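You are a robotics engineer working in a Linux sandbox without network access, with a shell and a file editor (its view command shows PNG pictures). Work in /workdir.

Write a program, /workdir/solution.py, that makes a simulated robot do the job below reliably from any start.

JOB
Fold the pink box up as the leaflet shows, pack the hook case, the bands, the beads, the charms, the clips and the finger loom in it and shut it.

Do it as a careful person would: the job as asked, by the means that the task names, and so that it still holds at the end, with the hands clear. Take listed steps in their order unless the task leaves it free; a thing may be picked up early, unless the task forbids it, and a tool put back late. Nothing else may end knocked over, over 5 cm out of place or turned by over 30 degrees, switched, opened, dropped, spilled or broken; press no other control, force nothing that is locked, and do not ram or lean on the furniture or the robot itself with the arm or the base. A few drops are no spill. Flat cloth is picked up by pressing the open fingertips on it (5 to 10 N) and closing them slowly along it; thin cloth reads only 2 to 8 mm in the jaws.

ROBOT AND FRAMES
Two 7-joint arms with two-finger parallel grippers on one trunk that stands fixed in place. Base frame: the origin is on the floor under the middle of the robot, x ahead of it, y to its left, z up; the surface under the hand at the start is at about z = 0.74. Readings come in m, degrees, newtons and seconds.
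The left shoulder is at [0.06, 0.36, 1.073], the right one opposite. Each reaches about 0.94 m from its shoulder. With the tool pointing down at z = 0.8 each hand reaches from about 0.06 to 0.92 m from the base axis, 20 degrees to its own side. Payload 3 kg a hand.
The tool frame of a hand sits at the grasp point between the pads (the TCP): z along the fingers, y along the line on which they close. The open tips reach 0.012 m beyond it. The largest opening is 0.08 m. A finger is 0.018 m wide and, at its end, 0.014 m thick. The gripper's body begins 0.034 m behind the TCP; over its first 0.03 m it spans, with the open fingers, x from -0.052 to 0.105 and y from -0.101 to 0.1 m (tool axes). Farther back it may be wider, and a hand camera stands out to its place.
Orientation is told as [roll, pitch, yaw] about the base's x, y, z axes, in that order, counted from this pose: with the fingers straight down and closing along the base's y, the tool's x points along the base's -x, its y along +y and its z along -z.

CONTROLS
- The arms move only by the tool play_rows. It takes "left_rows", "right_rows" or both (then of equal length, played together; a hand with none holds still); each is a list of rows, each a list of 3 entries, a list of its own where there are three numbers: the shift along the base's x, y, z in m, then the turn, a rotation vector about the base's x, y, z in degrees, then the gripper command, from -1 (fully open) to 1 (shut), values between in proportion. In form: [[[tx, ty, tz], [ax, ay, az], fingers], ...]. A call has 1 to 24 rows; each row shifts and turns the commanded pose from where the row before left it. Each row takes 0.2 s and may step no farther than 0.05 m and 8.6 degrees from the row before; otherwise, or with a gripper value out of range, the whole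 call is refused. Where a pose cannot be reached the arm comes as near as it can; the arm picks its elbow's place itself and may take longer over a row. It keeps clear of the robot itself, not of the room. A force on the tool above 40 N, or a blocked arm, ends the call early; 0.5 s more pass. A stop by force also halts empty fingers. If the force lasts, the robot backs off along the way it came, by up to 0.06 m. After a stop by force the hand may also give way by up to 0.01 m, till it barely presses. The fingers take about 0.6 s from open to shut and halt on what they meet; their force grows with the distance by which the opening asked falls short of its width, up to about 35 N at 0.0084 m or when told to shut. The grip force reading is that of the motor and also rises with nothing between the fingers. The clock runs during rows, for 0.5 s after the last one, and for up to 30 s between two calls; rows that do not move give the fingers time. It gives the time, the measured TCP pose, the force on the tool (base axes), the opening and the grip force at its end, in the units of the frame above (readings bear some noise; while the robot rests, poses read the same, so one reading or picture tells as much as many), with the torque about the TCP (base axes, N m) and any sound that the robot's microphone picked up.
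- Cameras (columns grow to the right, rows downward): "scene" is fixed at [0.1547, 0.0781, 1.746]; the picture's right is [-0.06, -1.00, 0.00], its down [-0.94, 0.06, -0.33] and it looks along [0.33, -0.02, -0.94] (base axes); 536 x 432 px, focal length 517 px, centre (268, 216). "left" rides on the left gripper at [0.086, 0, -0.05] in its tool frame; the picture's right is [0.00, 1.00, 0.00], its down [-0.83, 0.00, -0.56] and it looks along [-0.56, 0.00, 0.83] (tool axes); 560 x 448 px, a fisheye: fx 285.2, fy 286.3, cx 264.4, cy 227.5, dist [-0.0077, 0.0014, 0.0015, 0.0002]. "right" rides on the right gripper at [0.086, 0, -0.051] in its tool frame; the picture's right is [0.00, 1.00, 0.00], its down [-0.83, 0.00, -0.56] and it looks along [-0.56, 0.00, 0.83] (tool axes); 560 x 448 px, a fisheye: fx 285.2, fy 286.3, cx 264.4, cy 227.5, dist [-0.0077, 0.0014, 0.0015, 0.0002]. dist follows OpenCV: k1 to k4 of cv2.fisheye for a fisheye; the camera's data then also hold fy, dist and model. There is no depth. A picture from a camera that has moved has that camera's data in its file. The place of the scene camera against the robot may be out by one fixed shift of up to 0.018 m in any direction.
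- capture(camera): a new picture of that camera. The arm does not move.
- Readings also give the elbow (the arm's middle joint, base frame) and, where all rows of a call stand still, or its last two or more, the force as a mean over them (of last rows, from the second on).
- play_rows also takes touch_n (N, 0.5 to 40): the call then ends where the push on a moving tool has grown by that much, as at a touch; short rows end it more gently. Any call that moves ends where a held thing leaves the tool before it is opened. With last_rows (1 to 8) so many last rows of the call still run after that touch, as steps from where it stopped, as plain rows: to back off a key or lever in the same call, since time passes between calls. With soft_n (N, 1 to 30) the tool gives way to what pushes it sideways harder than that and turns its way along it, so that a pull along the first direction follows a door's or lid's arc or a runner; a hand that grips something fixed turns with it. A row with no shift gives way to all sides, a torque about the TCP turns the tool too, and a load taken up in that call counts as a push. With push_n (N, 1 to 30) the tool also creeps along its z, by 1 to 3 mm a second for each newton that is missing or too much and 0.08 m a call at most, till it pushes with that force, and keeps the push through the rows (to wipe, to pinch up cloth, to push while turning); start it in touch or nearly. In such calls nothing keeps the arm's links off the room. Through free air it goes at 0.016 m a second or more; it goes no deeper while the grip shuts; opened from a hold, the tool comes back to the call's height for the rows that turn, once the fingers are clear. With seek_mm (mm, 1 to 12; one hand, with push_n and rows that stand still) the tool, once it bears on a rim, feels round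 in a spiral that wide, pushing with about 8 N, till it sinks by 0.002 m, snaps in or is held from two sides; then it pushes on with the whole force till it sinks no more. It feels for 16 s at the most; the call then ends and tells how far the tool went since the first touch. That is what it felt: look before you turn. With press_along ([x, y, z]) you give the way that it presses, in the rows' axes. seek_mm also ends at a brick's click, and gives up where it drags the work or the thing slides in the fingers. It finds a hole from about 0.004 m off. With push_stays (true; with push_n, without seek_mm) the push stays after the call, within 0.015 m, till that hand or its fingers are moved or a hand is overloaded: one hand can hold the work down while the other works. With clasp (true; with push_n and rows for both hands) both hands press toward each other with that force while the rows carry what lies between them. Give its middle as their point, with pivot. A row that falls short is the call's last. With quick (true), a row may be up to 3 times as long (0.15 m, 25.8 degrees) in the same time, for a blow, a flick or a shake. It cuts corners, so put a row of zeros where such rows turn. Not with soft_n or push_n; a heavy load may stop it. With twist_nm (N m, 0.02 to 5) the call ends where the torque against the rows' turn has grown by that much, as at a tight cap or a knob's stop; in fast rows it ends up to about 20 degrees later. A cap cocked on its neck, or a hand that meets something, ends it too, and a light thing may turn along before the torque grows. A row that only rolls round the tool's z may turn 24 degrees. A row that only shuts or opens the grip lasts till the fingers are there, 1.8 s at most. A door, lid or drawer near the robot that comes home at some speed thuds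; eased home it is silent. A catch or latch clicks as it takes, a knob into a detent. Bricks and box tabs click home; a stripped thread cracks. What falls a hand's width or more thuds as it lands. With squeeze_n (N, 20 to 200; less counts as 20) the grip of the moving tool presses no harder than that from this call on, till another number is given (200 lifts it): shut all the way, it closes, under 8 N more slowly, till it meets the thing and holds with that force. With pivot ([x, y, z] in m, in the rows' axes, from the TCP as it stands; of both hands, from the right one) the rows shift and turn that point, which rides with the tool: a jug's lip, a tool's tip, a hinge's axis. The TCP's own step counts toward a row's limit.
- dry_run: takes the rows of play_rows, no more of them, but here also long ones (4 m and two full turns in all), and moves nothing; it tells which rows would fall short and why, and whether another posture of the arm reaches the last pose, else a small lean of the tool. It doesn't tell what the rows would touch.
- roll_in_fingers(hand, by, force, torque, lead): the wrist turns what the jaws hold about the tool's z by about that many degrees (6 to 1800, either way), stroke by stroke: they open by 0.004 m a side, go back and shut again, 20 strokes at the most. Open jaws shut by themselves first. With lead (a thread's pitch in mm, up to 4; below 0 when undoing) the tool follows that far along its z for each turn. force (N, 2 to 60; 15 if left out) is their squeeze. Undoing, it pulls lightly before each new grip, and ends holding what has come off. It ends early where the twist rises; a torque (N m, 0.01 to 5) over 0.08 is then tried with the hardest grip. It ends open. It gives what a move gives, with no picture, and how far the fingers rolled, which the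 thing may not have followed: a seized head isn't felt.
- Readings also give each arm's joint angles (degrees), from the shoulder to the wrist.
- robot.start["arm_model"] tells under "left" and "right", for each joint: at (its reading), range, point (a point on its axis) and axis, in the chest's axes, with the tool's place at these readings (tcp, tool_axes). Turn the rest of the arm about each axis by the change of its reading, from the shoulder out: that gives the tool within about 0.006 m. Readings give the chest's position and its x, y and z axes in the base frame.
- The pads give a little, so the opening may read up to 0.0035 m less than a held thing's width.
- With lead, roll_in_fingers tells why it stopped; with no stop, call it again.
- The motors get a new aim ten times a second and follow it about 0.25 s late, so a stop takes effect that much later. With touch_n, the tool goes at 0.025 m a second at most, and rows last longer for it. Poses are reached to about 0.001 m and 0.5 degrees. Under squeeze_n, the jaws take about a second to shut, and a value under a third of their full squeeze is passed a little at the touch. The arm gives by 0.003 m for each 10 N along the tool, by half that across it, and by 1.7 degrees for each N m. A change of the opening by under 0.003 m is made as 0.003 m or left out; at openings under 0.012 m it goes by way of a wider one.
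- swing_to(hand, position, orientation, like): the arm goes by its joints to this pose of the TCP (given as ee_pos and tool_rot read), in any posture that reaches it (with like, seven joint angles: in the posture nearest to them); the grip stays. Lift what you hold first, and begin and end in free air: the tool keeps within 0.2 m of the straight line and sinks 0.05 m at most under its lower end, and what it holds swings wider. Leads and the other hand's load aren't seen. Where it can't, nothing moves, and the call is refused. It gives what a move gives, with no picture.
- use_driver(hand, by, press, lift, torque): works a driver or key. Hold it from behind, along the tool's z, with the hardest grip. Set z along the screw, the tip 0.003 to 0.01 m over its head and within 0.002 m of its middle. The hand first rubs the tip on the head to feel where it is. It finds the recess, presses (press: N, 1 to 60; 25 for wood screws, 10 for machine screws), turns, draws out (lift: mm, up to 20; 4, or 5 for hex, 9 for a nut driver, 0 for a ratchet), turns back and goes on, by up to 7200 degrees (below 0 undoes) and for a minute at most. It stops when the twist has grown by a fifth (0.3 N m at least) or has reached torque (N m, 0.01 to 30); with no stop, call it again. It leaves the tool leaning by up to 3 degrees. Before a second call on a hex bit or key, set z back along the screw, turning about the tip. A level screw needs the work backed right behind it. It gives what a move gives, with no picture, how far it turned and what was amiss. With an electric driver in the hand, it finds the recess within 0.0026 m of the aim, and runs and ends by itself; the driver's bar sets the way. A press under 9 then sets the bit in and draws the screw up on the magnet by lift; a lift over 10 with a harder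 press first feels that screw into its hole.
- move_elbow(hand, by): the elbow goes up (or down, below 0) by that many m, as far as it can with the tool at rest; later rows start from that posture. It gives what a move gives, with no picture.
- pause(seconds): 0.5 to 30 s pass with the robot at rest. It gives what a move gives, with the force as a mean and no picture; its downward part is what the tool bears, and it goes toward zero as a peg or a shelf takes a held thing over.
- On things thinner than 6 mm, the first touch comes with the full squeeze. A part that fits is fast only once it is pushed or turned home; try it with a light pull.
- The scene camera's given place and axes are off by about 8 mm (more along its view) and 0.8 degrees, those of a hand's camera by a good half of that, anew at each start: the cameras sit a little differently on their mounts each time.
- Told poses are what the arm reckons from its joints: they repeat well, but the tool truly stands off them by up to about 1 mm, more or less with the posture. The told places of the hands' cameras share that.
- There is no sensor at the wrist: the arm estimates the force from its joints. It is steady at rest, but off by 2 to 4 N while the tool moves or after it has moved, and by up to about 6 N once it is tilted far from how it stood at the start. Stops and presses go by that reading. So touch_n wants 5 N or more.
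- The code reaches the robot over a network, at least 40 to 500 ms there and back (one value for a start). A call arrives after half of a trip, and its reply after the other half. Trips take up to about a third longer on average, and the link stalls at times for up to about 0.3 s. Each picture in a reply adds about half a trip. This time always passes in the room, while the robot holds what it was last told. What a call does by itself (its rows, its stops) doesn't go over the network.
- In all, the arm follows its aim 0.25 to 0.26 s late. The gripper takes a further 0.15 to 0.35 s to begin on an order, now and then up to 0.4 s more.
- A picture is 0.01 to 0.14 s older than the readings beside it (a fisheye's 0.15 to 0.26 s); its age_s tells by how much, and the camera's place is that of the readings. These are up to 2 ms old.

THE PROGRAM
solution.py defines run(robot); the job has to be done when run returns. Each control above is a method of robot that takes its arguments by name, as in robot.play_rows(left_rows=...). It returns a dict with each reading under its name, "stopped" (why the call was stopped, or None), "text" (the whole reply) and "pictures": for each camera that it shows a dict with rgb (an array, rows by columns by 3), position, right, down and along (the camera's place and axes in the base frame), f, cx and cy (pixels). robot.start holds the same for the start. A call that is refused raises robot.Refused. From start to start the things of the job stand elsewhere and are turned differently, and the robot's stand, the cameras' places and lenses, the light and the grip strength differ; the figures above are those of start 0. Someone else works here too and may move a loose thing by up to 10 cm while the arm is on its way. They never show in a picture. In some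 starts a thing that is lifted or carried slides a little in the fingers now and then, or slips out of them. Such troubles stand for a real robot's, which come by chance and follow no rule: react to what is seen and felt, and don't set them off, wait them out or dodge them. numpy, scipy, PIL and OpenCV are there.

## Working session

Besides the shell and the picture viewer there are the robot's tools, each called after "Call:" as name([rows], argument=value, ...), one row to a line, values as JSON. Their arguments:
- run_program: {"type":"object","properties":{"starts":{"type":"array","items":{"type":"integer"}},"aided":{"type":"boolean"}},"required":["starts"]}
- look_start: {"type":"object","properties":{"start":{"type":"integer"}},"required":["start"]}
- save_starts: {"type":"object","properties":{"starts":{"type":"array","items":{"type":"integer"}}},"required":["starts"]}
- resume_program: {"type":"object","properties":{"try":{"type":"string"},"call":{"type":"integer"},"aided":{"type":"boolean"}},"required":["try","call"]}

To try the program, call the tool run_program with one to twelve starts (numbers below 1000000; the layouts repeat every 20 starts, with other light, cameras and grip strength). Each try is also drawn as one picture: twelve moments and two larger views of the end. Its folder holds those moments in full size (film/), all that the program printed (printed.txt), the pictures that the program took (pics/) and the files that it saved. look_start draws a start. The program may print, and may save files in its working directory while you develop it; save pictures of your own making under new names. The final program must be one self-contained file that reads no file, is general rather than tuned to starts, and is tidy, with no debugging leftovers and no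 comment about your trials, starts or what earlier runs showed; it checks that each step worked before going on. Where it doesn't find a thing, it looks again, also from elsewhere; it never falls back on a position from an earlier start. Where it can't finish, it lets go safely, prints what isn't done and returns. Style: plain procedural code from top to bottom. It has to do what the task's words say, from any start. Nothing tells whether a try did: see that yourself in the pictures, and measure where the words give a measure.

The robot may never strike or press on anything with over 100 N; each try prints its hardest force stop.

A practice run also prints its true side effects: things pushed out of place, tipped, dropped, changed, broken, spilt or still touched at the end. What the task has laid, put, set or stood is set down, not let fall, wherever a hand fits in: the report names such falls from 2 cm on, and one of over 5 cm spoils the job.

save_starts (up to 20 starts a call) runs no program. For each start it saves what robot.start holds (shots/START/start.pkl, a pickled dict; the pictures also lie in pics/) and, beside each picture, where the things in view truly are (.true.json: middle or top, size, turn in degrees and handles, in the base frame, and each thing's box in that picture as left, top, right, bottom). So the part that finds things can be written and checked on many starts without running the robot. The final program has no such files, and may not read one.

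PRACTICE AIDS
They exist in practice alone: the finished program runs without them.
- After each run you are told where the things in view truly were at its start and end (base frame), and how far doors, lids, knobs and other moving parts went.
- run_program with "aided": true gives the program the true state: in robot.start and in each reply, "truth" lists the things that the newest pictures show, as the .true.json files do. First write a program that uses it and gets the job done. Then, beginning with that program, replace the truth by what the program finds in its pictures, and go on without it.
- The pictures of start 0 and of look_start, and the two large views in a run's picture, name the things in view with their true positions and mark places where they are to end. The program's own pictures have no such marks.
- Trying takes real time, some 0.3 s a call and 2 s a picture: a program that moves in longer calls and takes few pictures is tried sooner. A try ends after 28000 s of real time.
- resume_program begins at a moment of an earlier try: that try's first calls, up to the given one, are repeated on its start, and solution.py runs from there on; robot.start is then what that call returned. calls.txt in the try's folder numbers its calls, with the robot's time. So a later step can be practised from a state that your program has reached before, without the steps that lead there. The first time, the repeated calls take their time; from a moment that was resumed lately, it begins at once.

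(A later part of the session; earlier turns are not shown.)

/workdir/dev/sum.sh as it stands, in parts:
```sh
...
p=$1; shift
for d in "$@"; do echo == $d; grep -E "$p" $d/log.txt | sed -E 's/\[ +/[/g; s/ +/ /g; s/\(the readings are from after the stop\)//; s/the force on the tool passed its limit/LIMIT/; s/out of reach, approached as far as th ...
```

Call:
run_program(starts=[201,203,204,205,207,209], aided=true)

```text
start 201: the program ran to its end; ended at 865 s after 420 calls; force stops 1, the hardest at 40 N; side effects: none; picture: runs/072_start201/film.png
truly, at the start (base frame, m): pink box middle [0.514, 0.048, 0.741], turned 20.0 degrees; hook case middle [0.696, -0.258, 0.748], turned -22.0 degrees; pink box inside top [0.514, 0.049, 0.743], turned 20.0 degrees; bands middle [0.698, 0.399, 0.75], turned -14.0 degrees; beads middle [0.507, 0.392, 0.75], turned 28.0 degrees; charms middle [0.427, 0.419, 0.75], turned 111.0 degrees; clips middle [0.545, -0.273, 0.748], turned -117.0 degrees; finger loom middle [0.578, -0.182, 0.751], turned 114.0 degrees; pink box right lid wing middle [0.538, 0.257, 0.741], turned to 0.0 degrees (shut 90.0, open 0.0); pink box right back ear middle [0.58, 0.173, 0.741], turned to 0.0 degrees (shut 90.0, open 0.0); pink box lid middle [0.45, 0.221, 0.741], turned to -0.0 degrees (shut 90.0, open 0.0); pink box lid flap middle [0.42, 0.301, 0.741], turned to 0.0 degrees (shut 90.0, open 0.0); pink box back wall middle [0.481, 0.137, 0.741], turned to -0.0 degrees (shut 90.0, open 0.0); pink box wall top middle [0.557, -0.067, 0.741], turned to -0.0 degrees (shut 90.0, open 0.0); pink box inner wall middle [0.566, -0.092, 0.741], turned to 0.0 degrees (shut 90.0, open 0.0); pink box left front ear middle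 [0.45, -0.08, 0.741], turned to -0.0 degrees (shut 90.0, open 0.0)
truly, at the end (base frame, m): pink box middle [0.537, -0.116, 0.741], turned 0.0 degrees; pink box inside top [0.537, -0.114, 0.743], turned 0.0 degrees; pink box wall top middle [0.538, -0.184, 0.789], turned to 88.1 degrees (shut 90.0, open 0.0); pink box front wall middle [0.538, -0.188, 0.765], turned to 89.4 degrees (shut 90.0, open 0.0); pink box inner wall middle [0.538, -0.18, 0.766], turned to 91.0 degrees (shut 90.0, open 0.0); pink box lid flap middle [0.537, -0.176, 0.769], turned to 86.7 degrees (shut 90.0, open 0.0); pink box left side middle [0.456, -0.116, 0.765], turned to 89.2 degrees (shut 90.0, open 0.0); pink box left lid wing middle [0.463, -0.112, 0.771], turned to 98.1 degrees (shut 90.0, open 0.0); pink box lid middle [0.537, -0.109, 0.788], turned to 92.8 degrees (shut 90.0, open 0.0); pink box right side middle [0.619, -0.116, 0.765], turned to 89.2 degrees (shut 90.0, open 0.0); pink box left back ear middle [0.482, -0.047, 0.765], turned to 89.4 degrees (shut 90.0, open 0.0); pink box back wall middle [0.537, -0.043, 0.765], turned to 87.3 degrees (shut 90.0, open 0.0)
truly, parts that move: pink box right lid wing turns from 90 (shut) to 0 (open) degrees: 0 at the start, 0 to 160.6 on the way, 91.4 at the end; pink box right back ear turns from 90 (shut) to 0 (open) degrees: 0 at the start, -17.5 to 158.7 on the way, 89.4 at the end; pink box lid turns from 90 (shut) to 0 (open) degrees: -0 at the start, -0.1 to 92.8 on the way, 92.8 at the end; pink box lid flap turns from 90 (shut) to 0 (open) degrees: 0 at the start, 0 to 101.1 on the way, 86.7 at the end; pink box back wall turns from 90 (shut) to 0 (open) degrees: -0 at the start, -0.3 to 90.6 on the way, 87.3 at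 the end; pink box wall top turns from 90 (shut) to 0 (open) degrees: -0 at the start, -0.3 to 98.3 on the way, 88.1 at the end; pink box inner wall turns from 90 (shut) to 0 (open) degrees: 0 at the start, 0 to 108.6 on the way, 91 at the end; pink box left front ear turns from 90 (shut) to 0 (open) degrees: -0 at the start, -26.2 to 146.8 on the way, 89.6 at the end
Trying again: a hand ran into something.
The hook case slipped out of the fingers.
The box is folded, packed and shut.

start 203: the program ran to its end; ended at 754 s after 429 calls; force stops 0; side effects: none; picture: runs/072_start203/film.png
truly, at the start (base frame, m): pink box middle [0.564, 0.233, 0.741], turned -165.0 degrees; hook case middle [0.688, -0.105, 0.748], turned -14.0 degrees; pink box inside top [0.564, 0.232, 0.743], turned -165.0 degrees; bands middle [0.489, 0.464, 0.75], turned 57.0 degrees; beads middle [0.41, 0.478, 0.75], turned 60.0 degrees; charms middle [0.456, 0.547, 0.75], turned -90.0 degrees; clips middle [0.432, -0.197, 0.748], turned -146.0 degrees; finger loom middle [0.428, 0.015, 0.751], turned 159.0 degrees; pink box right lid wing middle [0.521, 0.027, 0.741], turned to 0.0 degrees (shut 90.0, open 0.0); pink box lid flap middle [0.634, -0.028, 0.741], turned to 0.0 degrees (shut 90.0, open 0.0); pink box lid middle [0.612, 0.054, 0.741], turned to 0.0 degrees (shut 90.0, open 0.0); pink box right back ear middle [0.487, 0.114, 0.741], turned to 0.0 degrees (shut 90.0, open 0.0); pink box back wall middle [0.588, 0.141, 0.741], turned to -0.0 degrees (shut 90.0, open 0.0); pink box left lid wing middle [0.704, 0.076, 0.741], turned to 0.0 degrees (shut 90.0, open 0.0); pink box inner wall middle [0.525, 0.377, 0.741], turned to 0.0 degrees (shut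 90.0, open 0.0); pink box wall top middle [0.532, 0.351, 0.741], turned to -0.0 degrees (shut 90.0, open 0.0)
truly, at the end (base frame, m): pink box middle [0.487, 0.116, 0.741], turned -180.0 degrees; pink box inside top [0.487, 0.115, 0.743], turned -180.0 degrees; pink box wall top middle [0.487, 0.185, 0.789], turned to 89.2 degrees (shut 90.0, open 0.0); pink box front wall middle [0.487, 0.188, 0.765], turned to 89.4 degrees (shut 90.0, open 0.0); pink box inner wall middle [0.487, 0.181, 0.765], turned to 90.0 degrees (shut 90.0, open 0.0); pink box lid flap middle [0.487, 0.177, 0.768], turned to 86.6 degrees (shut 90.0, open 0.0); pink box lid middle [0.487, 0.109, 0.788], turned to 93.0 degrees (shut 90.0, open 0.0); pink box right side middle [0.405, 0.116, 0.765], turned to 89.5 degrees (shut 90.0, open 0.0); pink box right lid wing middle [0.412, 0.112, 0.77], turned to 97.0 degrees (shut 90.0, open 0.0); pink box left side middle [0.569, 0.116, 0.765], turned to 89.3 degrees (shut 90.0, open 0.0); pink box back wall middle [0.487, 0.044, 0.765], turned to 87.4 degrees (shut 90.0, open 0.0); leaflet middle [0.843, 0.227, 0.873], turned -77.0 degrees
truly, parts that move: pink box right lid wing turns from 90 (shut) to 0 (open) degrees: 0 at the start, 0 to 172 on the way, 97 at the end; pink box lid flap turns from 90 (shut) to 0 (open) degrees: 0 at the start, 0 to 106.6 on the way, 86.6 at the end; pink box lid turns from 90 (shut) to 0 (open) degrees: 0 at the start, -0.1 to 93 on the way, 93 at the end; pink box right back ear turns from 90 (shut) to 0 (open) degrees: 0 at the start, -28.5 to 161.8 on the way, 89.4 at the end; pink box back wall turns from 90 (shut) to 0 (open) degrees: -0 at the start, -0.5 to 90.6 on the way, 87.4 at the end; pink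 box left lid wing turns from 90 (shut) to 0 (open) degrees: 0 at the start, 0 to 162.4 on the way, 91.5 at the end; pink box inner wall turns from 90 (shut) to 0 (open) degrees: 0 at the start, 0 to 107.4 on the way, 90 at the end; pink box wall top turns from 90 (shut) to 0 (open) degrees: -0 at the start, -0.3 to 98.2 on the way, 89.2 at the end
The box is folded, packed and shut.

start 204: the program ran to its end; ended at 1114 s after 524 calls; force stops 1, the hardest at 40 N; side effects: none; picture: runs/072_start204/film.png
truly, at the start (base frame, m): pink box middle [0.613, -0.043, 0.741], turned 1.0 degrees; hook case middle [0.611, -0.378, 0.748], turned -31.0 degrees; pink box inside top [0.613, -0.041, 0.743], turned 1.0 degrees; bands middle [0.606, 0.394, 0.75], turned 0.0 degrees; beads middle [0.71, 0.258, 0.75], turned -158.0 degrees; charms middle [0.503, 0.26, 0.75], turned -152.0 degrees; clips middle [0.519, -0.261, 0.748], turned -126.0 degrees; finger loom middle [0.516, -0.342, 0.751], turned -174.0 degrees; pink box lid middle [0.609, 0.142, 0.741], turned to -0.0 degrees (shut 90.0, open 0.0); pink box lid flap middle [0.607, 0.227, 0.741], turned to 0.0 degrees (shut 90.0, open 0.0); pink box right lid wing middle [0.704, 0.147, 0.741], turned to 0.0 degrees (shut 90.0, open 0.0); pink box left lid wing middle [0.514, 0.143, 0.741], turned to 0.0 degrees (shut 90.0, open 0.0); pink box inner wall middle [0.617, -0.192, 0.741], turned to 0.0 degrees (shut 90.0, open 0.0); pink box back wall middle [0.611, 0.052, 0.741], turned to -0.0 degrees (shut 90.0, open 0.0); pink box wall top middle [0.616, -0.165, 0.741], turned to -0.0 degrees (shut 90.0, open 0.0); pink box front wall middle [0.616, -0.138, 0.741], turned to -0.0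 degrees (shut 90.0, open 0.0)
truly, at the end (base frame, m): pink box middle [0.578, -0.115, 0.741], turned -1.0 degrees; pink box inside top [0.578, -0.113, 0.743], turned -1.0 degrees; pink box wall top middle [0.577, -0.183, 0.789], turned to 87.4 degrees (shut 90.0, open 0.0); pink box front wall middle [0.577, -0.187, 0.765], turned to 89.4 degrees (shut 90.0, open 0.0); pink box inner wall middle [0.577, -0.179, 0.766], turned to 91.7 degrees (shut 90.0, open 0.0); pink box lid flap middle [0.578, -0.175, 0.768], turned to 86.5 degrees (shut 90.0, open 0.0); pink box left side middle [0.497, -0.114, 0.765], turned to 89.3 degrees (shut 90.0, open 0.0); pink box left lid wing middle [0.504, -0.109, 0.77], turned to 97.7 degrees (shut 90.0, open 0.0); pink box lid middle [0.579, -0.108, 0.788], turned to 93.1 degrees (shut 90.0, open 0.0); pink box right side middle [0.66, -0.116, 0.765], turned to 89.3 degrees (shut 90.0, open 0.0); pink box left back ear middle [0.524, -0.045, 0.765], turned to 89.5 degrees (shut 90.0, open 0.0); pink box back wall middle [0.579, -0.042, 0.765], turned to 87.4 degrees (shut 90.0, open 0.0)
truly, parts that move: pink box lid turns from 90 (shut) to 0 (open) degrees: -0 at the start, -1.3 to 93.1 on the way, 93.1 at the end; pink box lid flap turns from 90 (shut) to 0 (open) degrees: 0 at the start, 0 to 101 on the way, 86.5 at the end; pink box right lid wing turns from 90 (shut) to 0 (open) degrees: 0 at the start, 0 to 161.5 on the way, 92.1 at the end; pink box left lid wing turns from 90 (shut) to 0 (open) degrees: 0 at the start, 0 to 172 on the way, 97.7 at the end; pink box inner wall turns from 90 (shut) to 0 (open) degrees: 0 at the start, 0 to 111.5 on the way, 91.7 at the end; pink box back wall turns from 90 (shut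) to 0 (open) degrees: -0 at the start, -7.3 to 90.6 on the way, 87.4 at the end; pink box wall top turns from 90 (shut) to 0 (open) degrees: -0 at the start, -0.2 to 98.4 on the way, 87.4 at the end; pink box front wall turns from 90 (shut) to 0 (open) degrees: -0 at the start, -0 to 90.9 on the way, 89.4 at the end
Trying again: the near side would not come up from the table.
Trying again: the inner wall would not come down.
Trying again: the inner wall would not come down.
Trying again: a hand ran into something.
The box is folded, packed and shut.

start 205: the program ran to its end; ended at 869 s after 415 calls; force stops 0; side effects: none; picture: runs/072_start205/film.png
truly, at the start (base frame, m): pink box middle [0.622, -0.101, 0.741], turned -1.0 degrees; hook case middle [0.565, -0.417, 0.748], turned 8.0 degrees; pink box inside top [0.622, -0.099, 0.743], turned -1.0 degrees; bands middle [0.429, 0.265, 0.75], turned 73.0 degrees; beads middle [0.542, 0.288, 0.75], turned -100.0 degrees; charms middle [0.757, 0.229, 0.75], turned 68.0 degrees; clips middle [0.435, -0.313, 0.748], turned -107.0 degrees; finger loom middle [0.573, -0.319, 0.751], turned 43.0 degrees; pink box left front ear middle [0.516, -0.197, 0.741], turned to -0.0 degrees (shut 90.0, open 0.0); pink box inner wall middle [0.62, -0.25, 0.741], turned to 0.0 degrees (shut 90.0, open 0.0); pink box wall top middle [0.62, -0.223, 0.741], turned to -0.0 degrees (shut 90.0, open 0.0); pink box left side middle [0.517, -0.099, 0.741], turned to -0.0 degrees (shut 90.0, open 0.0); pink box front wall middle [0.621, -0.196, 0.741], turned to -0.0 degrees (shut 90.0, open 0.0); pink box left lid wing middle [0.531, 0.089, 0.741], turned to 0.0 degrees (shut 90.0, open 0.0); pink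 box lid middle [0.625, 0.084, 0.741], turned to -0.0 degrees (shut 90.0, open 0.0); pink box lid flap middle [0.627, 0.17, 0.741], turned to 0.0 degrees (shut 90.0, open 0.0)
truly, at the end (base frame, m): pink box middle [0.539, -0.116, 0.741], turned 1.0 degrees; pink box inside top [0.539, -0.115, 0.743], turned 1.0 degrees; pink box wall top middle [0.54, -0.185, 0.789], turned to 87.5 degrees (shut 90.0, open 0.0); pink box front wall middle [0.54, -0.188, 0.765], turned to 89.4 degrees (shut 90.0, open 0.0); pink box inner wall middle [0.54, -0.181, 0.766], turned to 91.6 degrees (shut 90.0, open 0.0); pink box lid flap middle [0.54, -0.177, 0.769], turned to 86.7 degrees (shut 90.0, open 0.0); pink box left side middle [0.457, -0.117, 0.765], turned to 89.2 degrees (shut 90.0, open 0.0); pink box left lid wing middle [0.465, -0.113, 0.771], turned to 98.4 degrees (shut 90.0, open 0.0); pink box lid middle [0.539, -0.109, 0.788], turned to 92.9 degrees (shut 90.0, open 0.0); pink box right side middle [0.621, -0.115, 0.765], turned to 89.2 degrees (shut 90.0, open 0.0); pink box left back ear middle [0.483, -0.049, 0.765], turned to 89.4 degrees (shut 90.0, open 0.0); pink box back wall middle [0.538, -0.044, 0.765], turned to 87.4 degrees (shut 90.0, open 0.0)
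truly, parts that move: pink box left front ear turns from 90 (shut) to 0 (open) degrees: -0 at the start, -25.3 to 146.6 on the way, 89.6 at the end; pink box inner wall turns from 90 (shut) to 0 (open) degrees: 0 at the start, 0 to 109.4 on the way, 91.6 at the end; pink box wall top turns from 90 (shut) to 0 (open) degrees: -0 at the start, -0.2 to 98.3 on the way, 87.5 at the end; pink box left side turns from 90 (shut) to 0 (open) degrees: -0 at the start, -0 to 147.2 on the way, 89.2 at the end; pink box front wall turns from 90 (shut) to 0 (open) degrees: -0 at the start, -0.1 to 90.8 on the way, 89.4 at the end; pink box left lid wing turns from 90 (shut) to 0 (open) degrees: 0 at the start, 0 to 172 on the way, 98.4 at the end; pink box lid turns from 90 (shut) to 0 (open) degrees: -0 at the start, -0.1 to 92.9 on the way, 92.9 at the end; pink box lid flap turns from 90 (shut) to 0 (open) degrees: 0 at the start, 0 to 105.7 on the way, 86.7 at the end
The box is folded, packed and shut.

start 207: the program ran to its end; ended at 532 s after 254 calls; force stops 0; side effects: none; picture: runs/072_start207/film.png
truly, at the start (base frame, m): pink box middle [0.417, -0.03, 0.741], turned -7.0 degrees; hook case middle [0.51, -0.269, 0.748], turned 162.0 degrees; pink box inside top [0.418, -0.028, 0.743], turned -7.0 degrees; bands middle [0.278, 0.28, 0.75], turned 161.0 degrees; beads middle [0.457, 0.384, 0.75], turned -170.0 degrees; charms middle [0.366, 0.335, 0.75], turned -110.0 degrees; clips middle [0.28, -0.238, 0.748], turned 170.0 degrees; finger loom middle [0.356, -0.253, 0.751], turned 25.0 degrees; pink box inner wall middle [0.4, -0.177, 0.741], turned to 0.0 degrees (shut 90.0, open 0.0); pink box right front ear middle [0.511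, -0.139, 0.741], turned to -0.0 degrees (shut 90.0, open 0.0); pink box wall top middle [0.403, -0.151, 0.741], turned to -0.0 degrees (shut 90.0, open 0.0); pink box front wall middle [0.407, -0.124, 0.741], turned to -0.0 degrees (shut 90.0, open 0.0); pink box lid flap middle [0.448, 0.239, 0.741], turned to 0.0 degrees (shut 90.0, open 0.0); pink box right side middle [0.522, -0.042, 0.741], turned to -0.0 degrees (shut 90.0, open 0.0); pink box right lid wing middle [0.533, 0.146, 0.741], turned to 0.0 degrees (shut 90.0, open 0.0); pink box left front ear middle [0.302, -0.114, 0.741], turned to -0.0 degrees (shut 90.0, open 0.0)
truly, at the end (base frame, m): pink box middle [0.432, -0.089, 0.742], turned -2.0 degrees; hook case middle [0.461, -0.339, 0.748], turned 180.0 degrees; pink box inside top [0.432, -0.087, 0.743], turned -2.0 degrees; bands middle [0.278, 0.28, 0.75], turned 161.0 degrees; beads middle [0.457, 0.384, 0.75], turned -170.0 degrees; charms middle [0.366, 0.335, 0.75], turned -110.0 degrees; clips middle [0.28, -0.238, 0.748], turned 170.0 degrees; finger loom middle [0.441, -0.42, 0.751], turned 0.0 degrees; pink box wall top middle [0.429, -0.19, 0.781], turned to 38.4 degrees (shut 90.0, open 0.0); pink box inner wall middle [0.43, -0.169, 0.793], turned to 70.8 degrees (shut 90.0, open 0.0); pink box front wall middle [0.429, -0.175, 0.76], turned to 50.7 degrees (shut 90.0, open 0.0); pink box lid flap middle [0.44, 0.182, 0.742], turned to 1.2 degrees (shut 90.0, open 0.0); pink box right front ear middle [0.484, -0.161, 0.767], turned to 84.4 degrees (shut 90.0, open 0.0); pink box left front ear middle [0.376, -0.159, 0.767], turned to 83.9 degrees (shut 90.0, open 0.0); pink box right side middle [0.515, -0.091, 0.765], turned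 to 85.6 degrees (shut 90.0, open 0.0); pink box lid middle [0.437, 0.096, 0.741], turned to 0.1 degrees (shut 90.0, open 0.0)
truly, parts that move: pink box inner wall turns from 90 (shut) to 0 (open) degrees: 0 at the start, 0 to 119.4 on the way, 70.8 at the end; pink box right front ear turns from 90 (shut) to 0 (open) degrees: -0 at the start, -19.7 to 147.8 on the way, 84.4 at the end; pink box wall top turns from 90 (shut) to 0 (open) degrees: -0 at the start, -0.2 to 70.7 on the way, 38.4 at the end; pink box front wall turns from 90 (shut) to 0 (open) degrees: -0 at the start, -0 to 91.8 on the way, 50.7 at the end; pink box lid flap turns from 90 (shut) to 0 (open) degrees: 0 at the start, 0 to 1.4 on the way, 1.2 at the end; pink box right side turns from 90 (shut) to 0 (open) degrees: -0 at the start, -0 to 145.1 on the way, 85.6 at the end; pink box right lid wing turns from 90 (shut) to 0 (open) degrees: 0 at the start, 0 to 0.7 on the way, 0.6 at the end; pink box left front ear turns from 90 (shut) to 0 (open) degrees: -0 at the start, -19.5 to 146.9 on the way, 83.9 at the end
Stopped: the tabs have not clicked home. Not done: rolling the front wall, folding the wings and the flap, packing, shutting the lid.

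start 209: the program ran to its end; ended at 773 s after 401 calls; force stops 0; side effects: none; picture: runs/072_start209/film.png
truly, at the start (base frame, m): pink box middle [0.469, 0.052, 0.741], turned 2.0 degrees; hook case middle [0.499, -0.255, 0.748], turned -94.0 degrees; pink box inside top [0.469, 0.053, 0.743], turned 2.0 degrees; bands middle [0.357, 0.462, 0.75], turned 56.0 degrees; beads middle [0.456, 0.556, 0.75], turned 76.0 degrees; charms middle [0.465, 0.417, 0.75], turned -15.0 degrees; clips middle [0.311, -0.136, 0.748], turned -26.0 degrees; finger loom middle [0.425, -0.198, 0.751], turned -59.0 degrees; pink box wall top middle [0.473, -0.07, 0.741], turned to -0.0 degrees (shut 90.0, open 0.0); pink box inner wall middle [0.474, -0.097, 0.741], turned to 0.0 degrees (shut 90.0, open 0.0); pink box front wall middle [0.472, -0.044, 0.741], turned to -0.0 degrees (shut 90.0, open 0.0); pink box right front ear middle [0.577, -0.042, 0.741], turned to -0.0 degrees (shut 90.0, open 0.0); pink box left front ear middle [0.367, -0.049, 0.741], turned to -0.0 degrees (shut 90.0, open 0.0); pink box lid flap middle [0.459, 0.322, 0.741], turned to 0.0 degrees (shut 90.0, open 0.0); pink box right side middle [0.574, 0.055, 0.741], turned to -0.0 degrees (shut 90.0, open 0.0); pink box left side middle [0.364, 0.048, 0.741], turned to -0.0 degrees (shut 90.0, open 0.0)
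truly, at the end (base frame, m): pink box middle [0.443, -0.116, 0.741], turned 0.0 degrees; pink box inside top [0.443, -0.114, 0.743], turned 0.0 degrees; pink box wall top middle [0.443, -0.185, 0.789], turned to 88.4 degrees (shut 90.0, open 0.0); pink box front wall middle [0.443, -0.188, 0.765], turned to 89.4 degrees (shut 90.0, open 0.0); pink box inner wall middle [0.443, -0.181, 0.766], turned to 90.7 degrees (shut 90.0, open 0.0); pink box lid flap middle [0.443, -0.176, 0.77], turned to 87.0 degrees (shut 90.0, open 0.0); pink box lid middle [0.443, -0.109, 0.789], turned to 92.6 degrees (shut 90.0, open 0.0); pink box right lid wing middle [0.519, -0.112, 0.771], turned to 91.6 degrees (shut 90.0, open 0.0); pink box right side middle [0.525, -0.116, 0.765], turned to 89.2 degrees (shut 90.0, open 0.0); pink box left lid wing middle [0.366, -0.112, 0.771], turned to 90.4 degrees (shut 90.0, open 0.0); pink box left side middle [0.361, -0.116, 0.765], turned to 89.2 degrees (shut 90.0, open 0.0); pink box back wall middle [0.442, -0.043, 0.765], turned to 87.3 degrees (shut 90.0, open 0.0); pink box left back ear middle [0.387, -0.048, 0.765], turned to 89.4 degrees (shut 90.0, open 0.0); leaflet middle [0.823, 0.163, 0.873], turned -106.0 degrees
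truly, parts that move: pink box wall top turns from 90 (shut) to 0 (open) degrees: -0 at the start, -0.3 to 97.9 on the way, 88.4 at the end; pink box inner wall turns from 90 (shut) to 0 (open) degrees: 0 at the start, 0 to 108.2 on the way, 90.7 at the end; pink box front wall turns from 90 (shut) to 0 (open) degrees: -0 at the start, -0.1 to 91.1 on the way, 89.4 at the end; pink box right front ear turns from 90 (shut) to 0 (open) degrees: -0 at the start, -21.4 to 145.7 on the way, 89.6 at the end; pink box left front ear turns from 90 (shut) to 0 (open) degrees: -0 at the start, -26.8 to 150.2 on the way, 89.6 at the end; pink box lid flap turns from 90 (shut) to 0 (open) degrees: 0 at the start, 0 to 103.3 on the way, 87 at the end; pink box right side turns from 90 (shut) to 0 (open) degrees: -0 at the start, -0 to 145.8 on the way, 89.2 at the end; pink box left side turns from 90 (shut) to 0 (open) degrees: -0 at the start, -0 to 147.7 on the way, 89.2 at the end
The box is folded, packed and shut.
```

```bash
cd /workdir; g(){ sed -n '/STEP 4/,/STEP 5/p' runs/072_start$1/log.txt | sed -E 's/\[ +/[/g; s/ +/ /g; s/fa[a-z]*ea=[0-9]* |ne[a-z]*ea=[0-9]* //g; s/<attempt//; s/the force on the tool//; s/; the commanded.*\]( [a-z|])/]\1/' | grep -vE "travel|cap|hold_down|catch_edge|wait" | cut -c1-190; }; echo 207; g 207 | head -34; echo 204; g 204; echo 209; g 209
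```

```text
207
[145] STEP 4 t=286
[158] raise_edge<raise_front f[0.9 -94.3 90.5] F[2 -1 -1] g20 frwa=75 wato=9 inwa=7 |[1 0 1] 0 0
[159] raise_front f[0.3 -94.2 75.4] F[1 -1 1] g20 frwa=77 wato=6 inwa=5 |[1 0 1] 0 0
[160] raise_front f[1.4 -47.3 57.1] F[-1 -5 5] g20 frwa=92 wato=63 inwa=10 |[1 0 1] 0 0
[162] raise_front f[0.7 -120.4 59.5] F[1 0 1] g20 frwa=51 wato=34 |[1 0 1] 0 0
[165] SEEN [432.2 -31.3 -1. ] 0.85 err [-0.8 0.7] -0.0 frwa=50/51 wato=35/34
[172] roll_front f[1.8 -68.9 48.6] F[-2 0 6] g44 frwa=90 wato=60 inwa=8 |[1 -1 1] 0 0
[173] roll_front f[1.8 -54.2 28.2] F[1 -3 2] g39 frwa=91 wato=66 inwa=58 |[1 -1 1] 0 0
[175] roll_front f[2.3 -56.3 22.2] F[2 0 1] g34 ['stopped in row 7 (right hand): the held thing left the tool] frwa=87 wato=66 inwa=78 |[2 3 2] 0 0
[176] roll_front f[0.3 -59.4 8.1] F[1 0 -1] g30 frwa=88 wato=69 inwa=84 |[1 -1 2] 0 0
[177] roll_front f[0.8 -63.1 7.1] F[2 1 0] g19 ['stopped in row 4 (right hand): the held thing left the tool] frwa=89 wato=70 inwa=97 |[1 0 2] 0 0
[178] roll_front f[0. -65.5 8.8] F[1 1 -1] g14 frwa=89 wato=71 inwa=103 |[1 0 3] 0 1
[179] roll_front f[-0. -68.1 8.3] F[1 0 -1] g9 frwa=90 wato=70 inwa=110 |[0 0 2] 0 1
[180] grip<roll_front f[-0. -68. 8.3] F[1 1 -1] g9 frwa=90 wato=70 inwa=110 |[0 0 2] 0 1
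[181] roll_front f[0.1 -67.9 6.5] F[-1 0 1] g9 ["stopped in row 8 (right hand):  changed by as much as was asked] frwa=90 wato=70 inwa=110 |[0 0 2] 0 0
[182] grip<roll_front f[0.1 -67.8 6.7] F[0 1 0] g30 frwa=87 wato=58 inwa=94 |[0 -9 1] 0 0
[185] lock_front f[0.5 -63.4 51.5] F[-1 1 6] g60 ["stopped in row 6 (right hand):  changed by as much as was asked] wato=41 inwa=82 |[1 -14 2] 0 0
[188] SEEN [431.7 -45.4 -1. ] 0.87 err [-1.3 0.6] -0.0 inwa=47/64 wato=53/40 frwa=48/49
[195] roll_front f[-0.6 -71.8 46.4] F[2 0 1] g45 frwa=63 wato=41 inwa=66 |[1 -1 2] 0 0
[196] roll_front f[-0.8 -54.9 27.1] F[-2 -2 1] g39 frwa=89 inwa=79 |[1 -1 1] 0 0
[198] roll_front f[-0.4 -58.9 7.7] F[1 2 0] g30 frwa=88 inwa=97 |[1 0 1] 0 0
[199] roll_front f[-0.6 -66. 7.4] F[1 2 -1] g15 frwa=90 wato=59 inwa=113 |[1 -1 2] 0 0
[200] roll_front f[-0.5 -68.5 7.2] F[2 0 1] g9 frwa=90 wato=62 inwa=118 |[1 -1 2] 0 0
[201] grip<roll_front f[-0.5 -68.5 7.2] F[2 0 1] g9 frwa=90 wato=62 inwa=118 |[1 -1 2] 0 0
[202] roll_front f[-0.5 -68.8 6.4] F[0 -1 1] g9 ["stopped in row 8 (right hand):  changed by as much as was asked] frwa=90 wato=63 inwa=117 |[1 -1 2] 0 0
[203] grip<roll_front f[-0.4 -68.5 6.8] F[0 0 2] g30 frwa=88 wato=58 inwa=101 |[1 -5 2] 0 0
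[206] lock_front f[-0.2 -62.7 51.4] F[0 2 6] g60 ["stopped in row 6 (right hand):  changed by as much as was asked] wato=38 inwa=84 |[3 -15 2] 0 0
[209] SEEN [432.5 -60.4 -0.9] 0.87 err [-0.5 0.6] 0.1 inwa=59/69 wato=47/39 frwa=51/52
[216] roll_front f[-0.6 -74.4 46.3] F[0 0 0] g42 frwa=62 wato=40 inwa=69 |[1 -1 2] -0 0
[217] roll_front f[-1.2 -56.7 27.2] F[1 -1 1] g39 frwa=85 inwa=84 |[1 -1 1] -0 0
[219] roll_front f[-1.6 -61. 7.6] F[1 1 0] g28 frwa=88 wato=53 inwa=102 |[1 -1 2] -0 0
[220] roll_front f[-0.9 -68. 7.1] F[0 2 1] g14 ['stopped in row 6 (right hand): the held thing left the tool] frwa=90 wato=57 inwa=117 |[1 -2 2] -0 0
[221] roll_front f[0. -66.4 8.6] F[0 1 0] g14 frwa=90 wato=57 inwa=116 |[2 -1 3] -0 1
[222] roll_front f[0.3 -68.2 8.5] F[-1 2 1] g9 frwa=90 wato=60 inwa=119 |[2 0 3] -0 0
204
[187] STEP 4 t=386
[200] raise_edge<raise_front f[-2.1 -97. 89.3] F[1 -4 -2] g20 frwa=75 wato=6 inwa=5 |[1 0 1] -0 0
[201] raise_front f[-2.5 -96.9 74.6] F[1 -3 0] g20 frwa=75 wato=5 inwa=4 |[1 0 1] -0 0
[202] raise_front f[-1.4 -50.3 56.9] F[0 -8 5] g20 frwa=91 wato=64 inwa=10 |[1 0 1] -0 0
[204] raise_front f[-2.3 -123.2 58.3] F[1 -1 1] g20 frwa=50 wato=34 |[1 0 1] -0 0
[207] SEEN [571.6 -37.3 -0.6] 0.90 err [-0.4 0.7] 0.4 frwa=49/50 wato=36/34
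[214] roll_front f[-1.5 -70.9 47.3] F[3 -3 5] g43 frwa=88 wato=66 inwa=8 |[0 -1 1] -0 0
[215] roll_front f[-1.7 -54.4 27.5] F[2 -1 5] g40 frwa=91 wato=98 inwa=22 |[0 -1 1] -0 0
[217] roll_front f[-2.3 -58.6 6.6] F[2 3 0] g30 frwa=90 wato=97 inwa=55 |[0 -1 2] -0 0
[218] roll_front f[-2.1 -65.2 7.2] F[2 3 0] g17 frwa=89 wato=77 inwa=92 |[0 -1 2] -0 1
[219] roll_front f[-2.4 -66.9 6.6] F[2 6 0] g17 frwa=89 wato=76 inwa=94 |[0 -2 2] -0 1
[220] grip<roll_front f[-2.2 -67.3 6.6] F[2 6 0] g16 frwa=89 wato=75 inwa=96 |[0 -2 2] -0 0
[221] roll_front f[-1.1 -69. 5.1] F[1 -2 4] g15 ["stopped in row 8 (right hand):  changed by as much as was asked] frwa=89 wato=74 inwa=98 |[1 -4 1] -0 0
[222] grip<roll_front f[-1. -68.5 5.5] F[2 -3 3] g30 frwa=89 wato=74 inwa=98 |[1 -4 1] -0 0
PRINT Trying again: the inner wall would not come down.
[223] attempt<fold_front l[0. 163.4 19.2] F[0 0 0] g69 f[-2. -68.5 19.7] F[2 -1 -2] g30 frwa=87 wato=71 inwa=82 |[1 -11 8] -0 3
[226] lock_front f[-0.7 -61.7 50.7] F[1 1 4] g60 ["stopped in row 6 (right hand):  changed by as much as was asked] frwa=56 wato=54 inwa=68 |[-2 -15 1] 4 0
[229] SEEN [568.6 -51.8 2.7] 0.93 err [-0.4 1.2] -0.3 inwa=92/57 wato=18/54 frwa=51/52
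[236] roll_front f[0.8 -72.5 46.5] F[1 -4 -2] g43 frwa=63 wato=57 inwa=54 |[0 -1 2] 0 1
[237] roll_front f[1.2 -58.1 26.6] F[1 -6 1] g45 frwa=78 wato=32 |[1 -1 2] 0 0
[239] roll_front f[1.5 -59.9 8.5] F[4 2 2] g32 frwa=86 wato=36 inwa=109 |[1 -1 2] 0 0
[240] roll_front f[0.6 -63.2 8.3] F[3 10 0] g31 frwa=87 wato=36 inwa=111 bawa=-7 li=5 |[0 -3 4] 0 2
[241] roll_front f[0.2 -65.1 8.3] F[2 14 -1] g31 frwa=87 wato=36 inwa=111 bawa=-7 li=6 |[0 -5 4] 0 2
[242] grip<roll_front f[0.2 -65.3 8.2] F[2 13 -1] g31 frwa=87 wato=36 inwa=112 bawa=-7 li=6 |[0 -5 4] 0 2
[243] roll_front f[1.2 -66.1 7.7] F[1 -1 2] g31 ["stopped in row 8 (right hand):  changed by as much as was asked] frwa=87 wato=38 inwa=110 bawa=-5 |[1 -6 4] 0 2
[244] grip<roll_front f[1.1 -65.4 7.8] F[2 0 2] g32 frwa=86 wato=42 inwa=104 |[0 -6 2] 0 1
PRINT Trying again: the inner wall would not come down.
[245] attempt<fold_front l[0.2 160.7 18.8] F[-2 -1 1] g69 f[1.1 -66.2 22. ] F[2 0 -2] g32 MOVED pink box [0. 0. 16.] frwa=86 wato=43 inwa=104 |[0 -6 18] 0 2
[248] lock_front f[0.2 -62.7 50.8] F[1 0 4] g60 ["stopped in row 6 (right hand):  changed by as much as was asked] wato=49 inwa=74 |[-1 -1 1] 1 0
[251] SEEN [567.7 -53.1 4.2] 0.87 err [-0.3 0.9] 0.2 inwa=95/66 wato=18/49 frwa=51/52
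[258] roll_front f[-0. -72. 46.5] F[1 -5 -1] g43 frwa=63 wato=55 inwa=57 |[0 -1 2] -0 1
[259] roll_front f[0.1 -56.3 27.1] F[1 -5 -1] g39 frwa=86 wato=62 inwa=69 |[0 -1 2] -0 0
[261] roll_front f[-0.5 -60.2 8.2] F[1 -2 2] g30 frwa=88 wato=72 inwa=82 |[0 -1 1] -0 0
[262] roll_front f[-0.2 -68.8 7.2] F[2 -1 -1] g15 ['stopped in row 6 (right hand): the held thing left the tool] frwa=90 wato=70 inwa=109 |[1 -1 2] -0 0
[263] roll_front f[0.2 -66.6 8.7] F[1 0 0] g15 frwa=90 wato=70 inwa=108 |[1 -1 2] -0 0
[264] roll_front f[-0.4 -67.5 8.6] F[1 2 0] g9 frwa=90 wato=72 inwa=108 |[1 1 2] -0 0
[265] grip<roll_front f[-0.4 -67.6 8.6] F[1 2 0] g9 frwa=90 wato=72 inwa=108 |[1 1 2] -0 0
[266] roll_front f[0.8 -67.9 5.3] F[-3 0 20] g9 ['heard: click, click'] frwa=90 wato=80 inwa=100 |[1 1 2] -0 0
[267] grip<roll_front f[0.7 -68.4 5.2] F[1 0 -1] g30 frwa=90 wato=80 |[1 0 2] -0 0
[270] lock_front f[0.3 -64.6 50.4] F[1 -1 4] g60 ["stopped in row 6 (right hand):  changed by as much as was asked] frwa=89 wato=89 inwa=90 |[1 0 1] -0 0
SWING right
[272] swing_elbow_out<keep_elbows_out |[1 0 2] -0 0
[275] SEEN [568.9 -52.6 3.9] 0.81 err [-0.1 0.4] -0.1 fabaea=96/92 nebaea=96/92
[275] STEP 5 t=595
209
[161] STEP 4 t=309
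[174] raise_edge<raise_front f[-0.8 -94.2 90.5] F[2 -5 0] g20 frwa=63 wato=30 inwa=8 |[1 0 1] -0 0
[175] raise_front f[-1.2 -93.7 75. ] F[2 -1 1] g20 frwa=68 wato=26 inwa=6 |[1 0 1] -0 0
[176] raise_front f[-1. -47.5 57.5] F[2 -7 6] g20 frwa=91 wato=64 inwa=10 |[1 0 1] -0 0
[178] raise_front f[-1.2 -120.4 59. ] F[2 0 1] g20 frwa=50 wato=34 |[1 0 1] -0 0
[181] SEEN [441.3 -23.5 -0.7] 0.87 err [-0.7 0.5] 0.3 frwa=49/50 wato=36/34
[188] roll_front f[-1. -68.5 48.7] F[3 -1 4] g43 frwa=91 wato=60 inwa=7 |[1 0 1] -0 0
[189] roll_front f[-0.8 -53.8 28.5] F[0 -2 1] g39 ['stopped in row 23 (right hand): the held thing left the tool] frwa=90 wato=97 inwa=24 |[1 0 2] -0 0
[190] roll_front f[0.1 -54.1 28.4] F[-1 -1 1] g39 frwa=90 wato=97 inwa=24 |[2 0 2] 1 0
[192] roll_front f[0.5 -57.8 10.4] F[2 0 3] g30 frwa=90 wato=98 inwa=55 |[3 2 1] -0 0
[193] roll_front f[0.6 -65.4 9.5] F[-1 -3 2] g18 frwa=89 wato=78 inwa=90 |[3 -1 2] -0 0
[194] roll_front f[0.5 -68.6 9.2] F[-1 -3 2] g11 frwa=90 wato=70 inwa=108 |[2 0 1] -0 0
[195] grip<roll_front f[1. -68.2 9.1] F[-1 0 -1] g9 frwa=90 wato=72 inwa=108 |[3 1 2] -0 0
[196] roll_front f[1.3 -67.7 6.1] F[-4 -4 23] g9 ['heard: click, click'] frwa=90 wato=81 inwa=100 |[3 1 2] -0 0
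[197] grip<roll_front f[1.5 -67.9 6.1] F[-1 -1 1] g30 frwa=90 wato=81 inwa=98 |[3 1 2] -0 0
[200] lock_front f[0.7 -63.4 50.2] F[0 -3 3] g60 ["stopped in row 6 (right hand):  changed by as much as was asked] frwa=89 wato=89 inwa=90 |[3 1 1] -0 0
[203] SEEN [443.7 -22.4 -0.8] 0.79 err [-0.3 0.6] 0.2 fabaea=92/92 nebaea=96/93
[203] STEP 5 t=397
```

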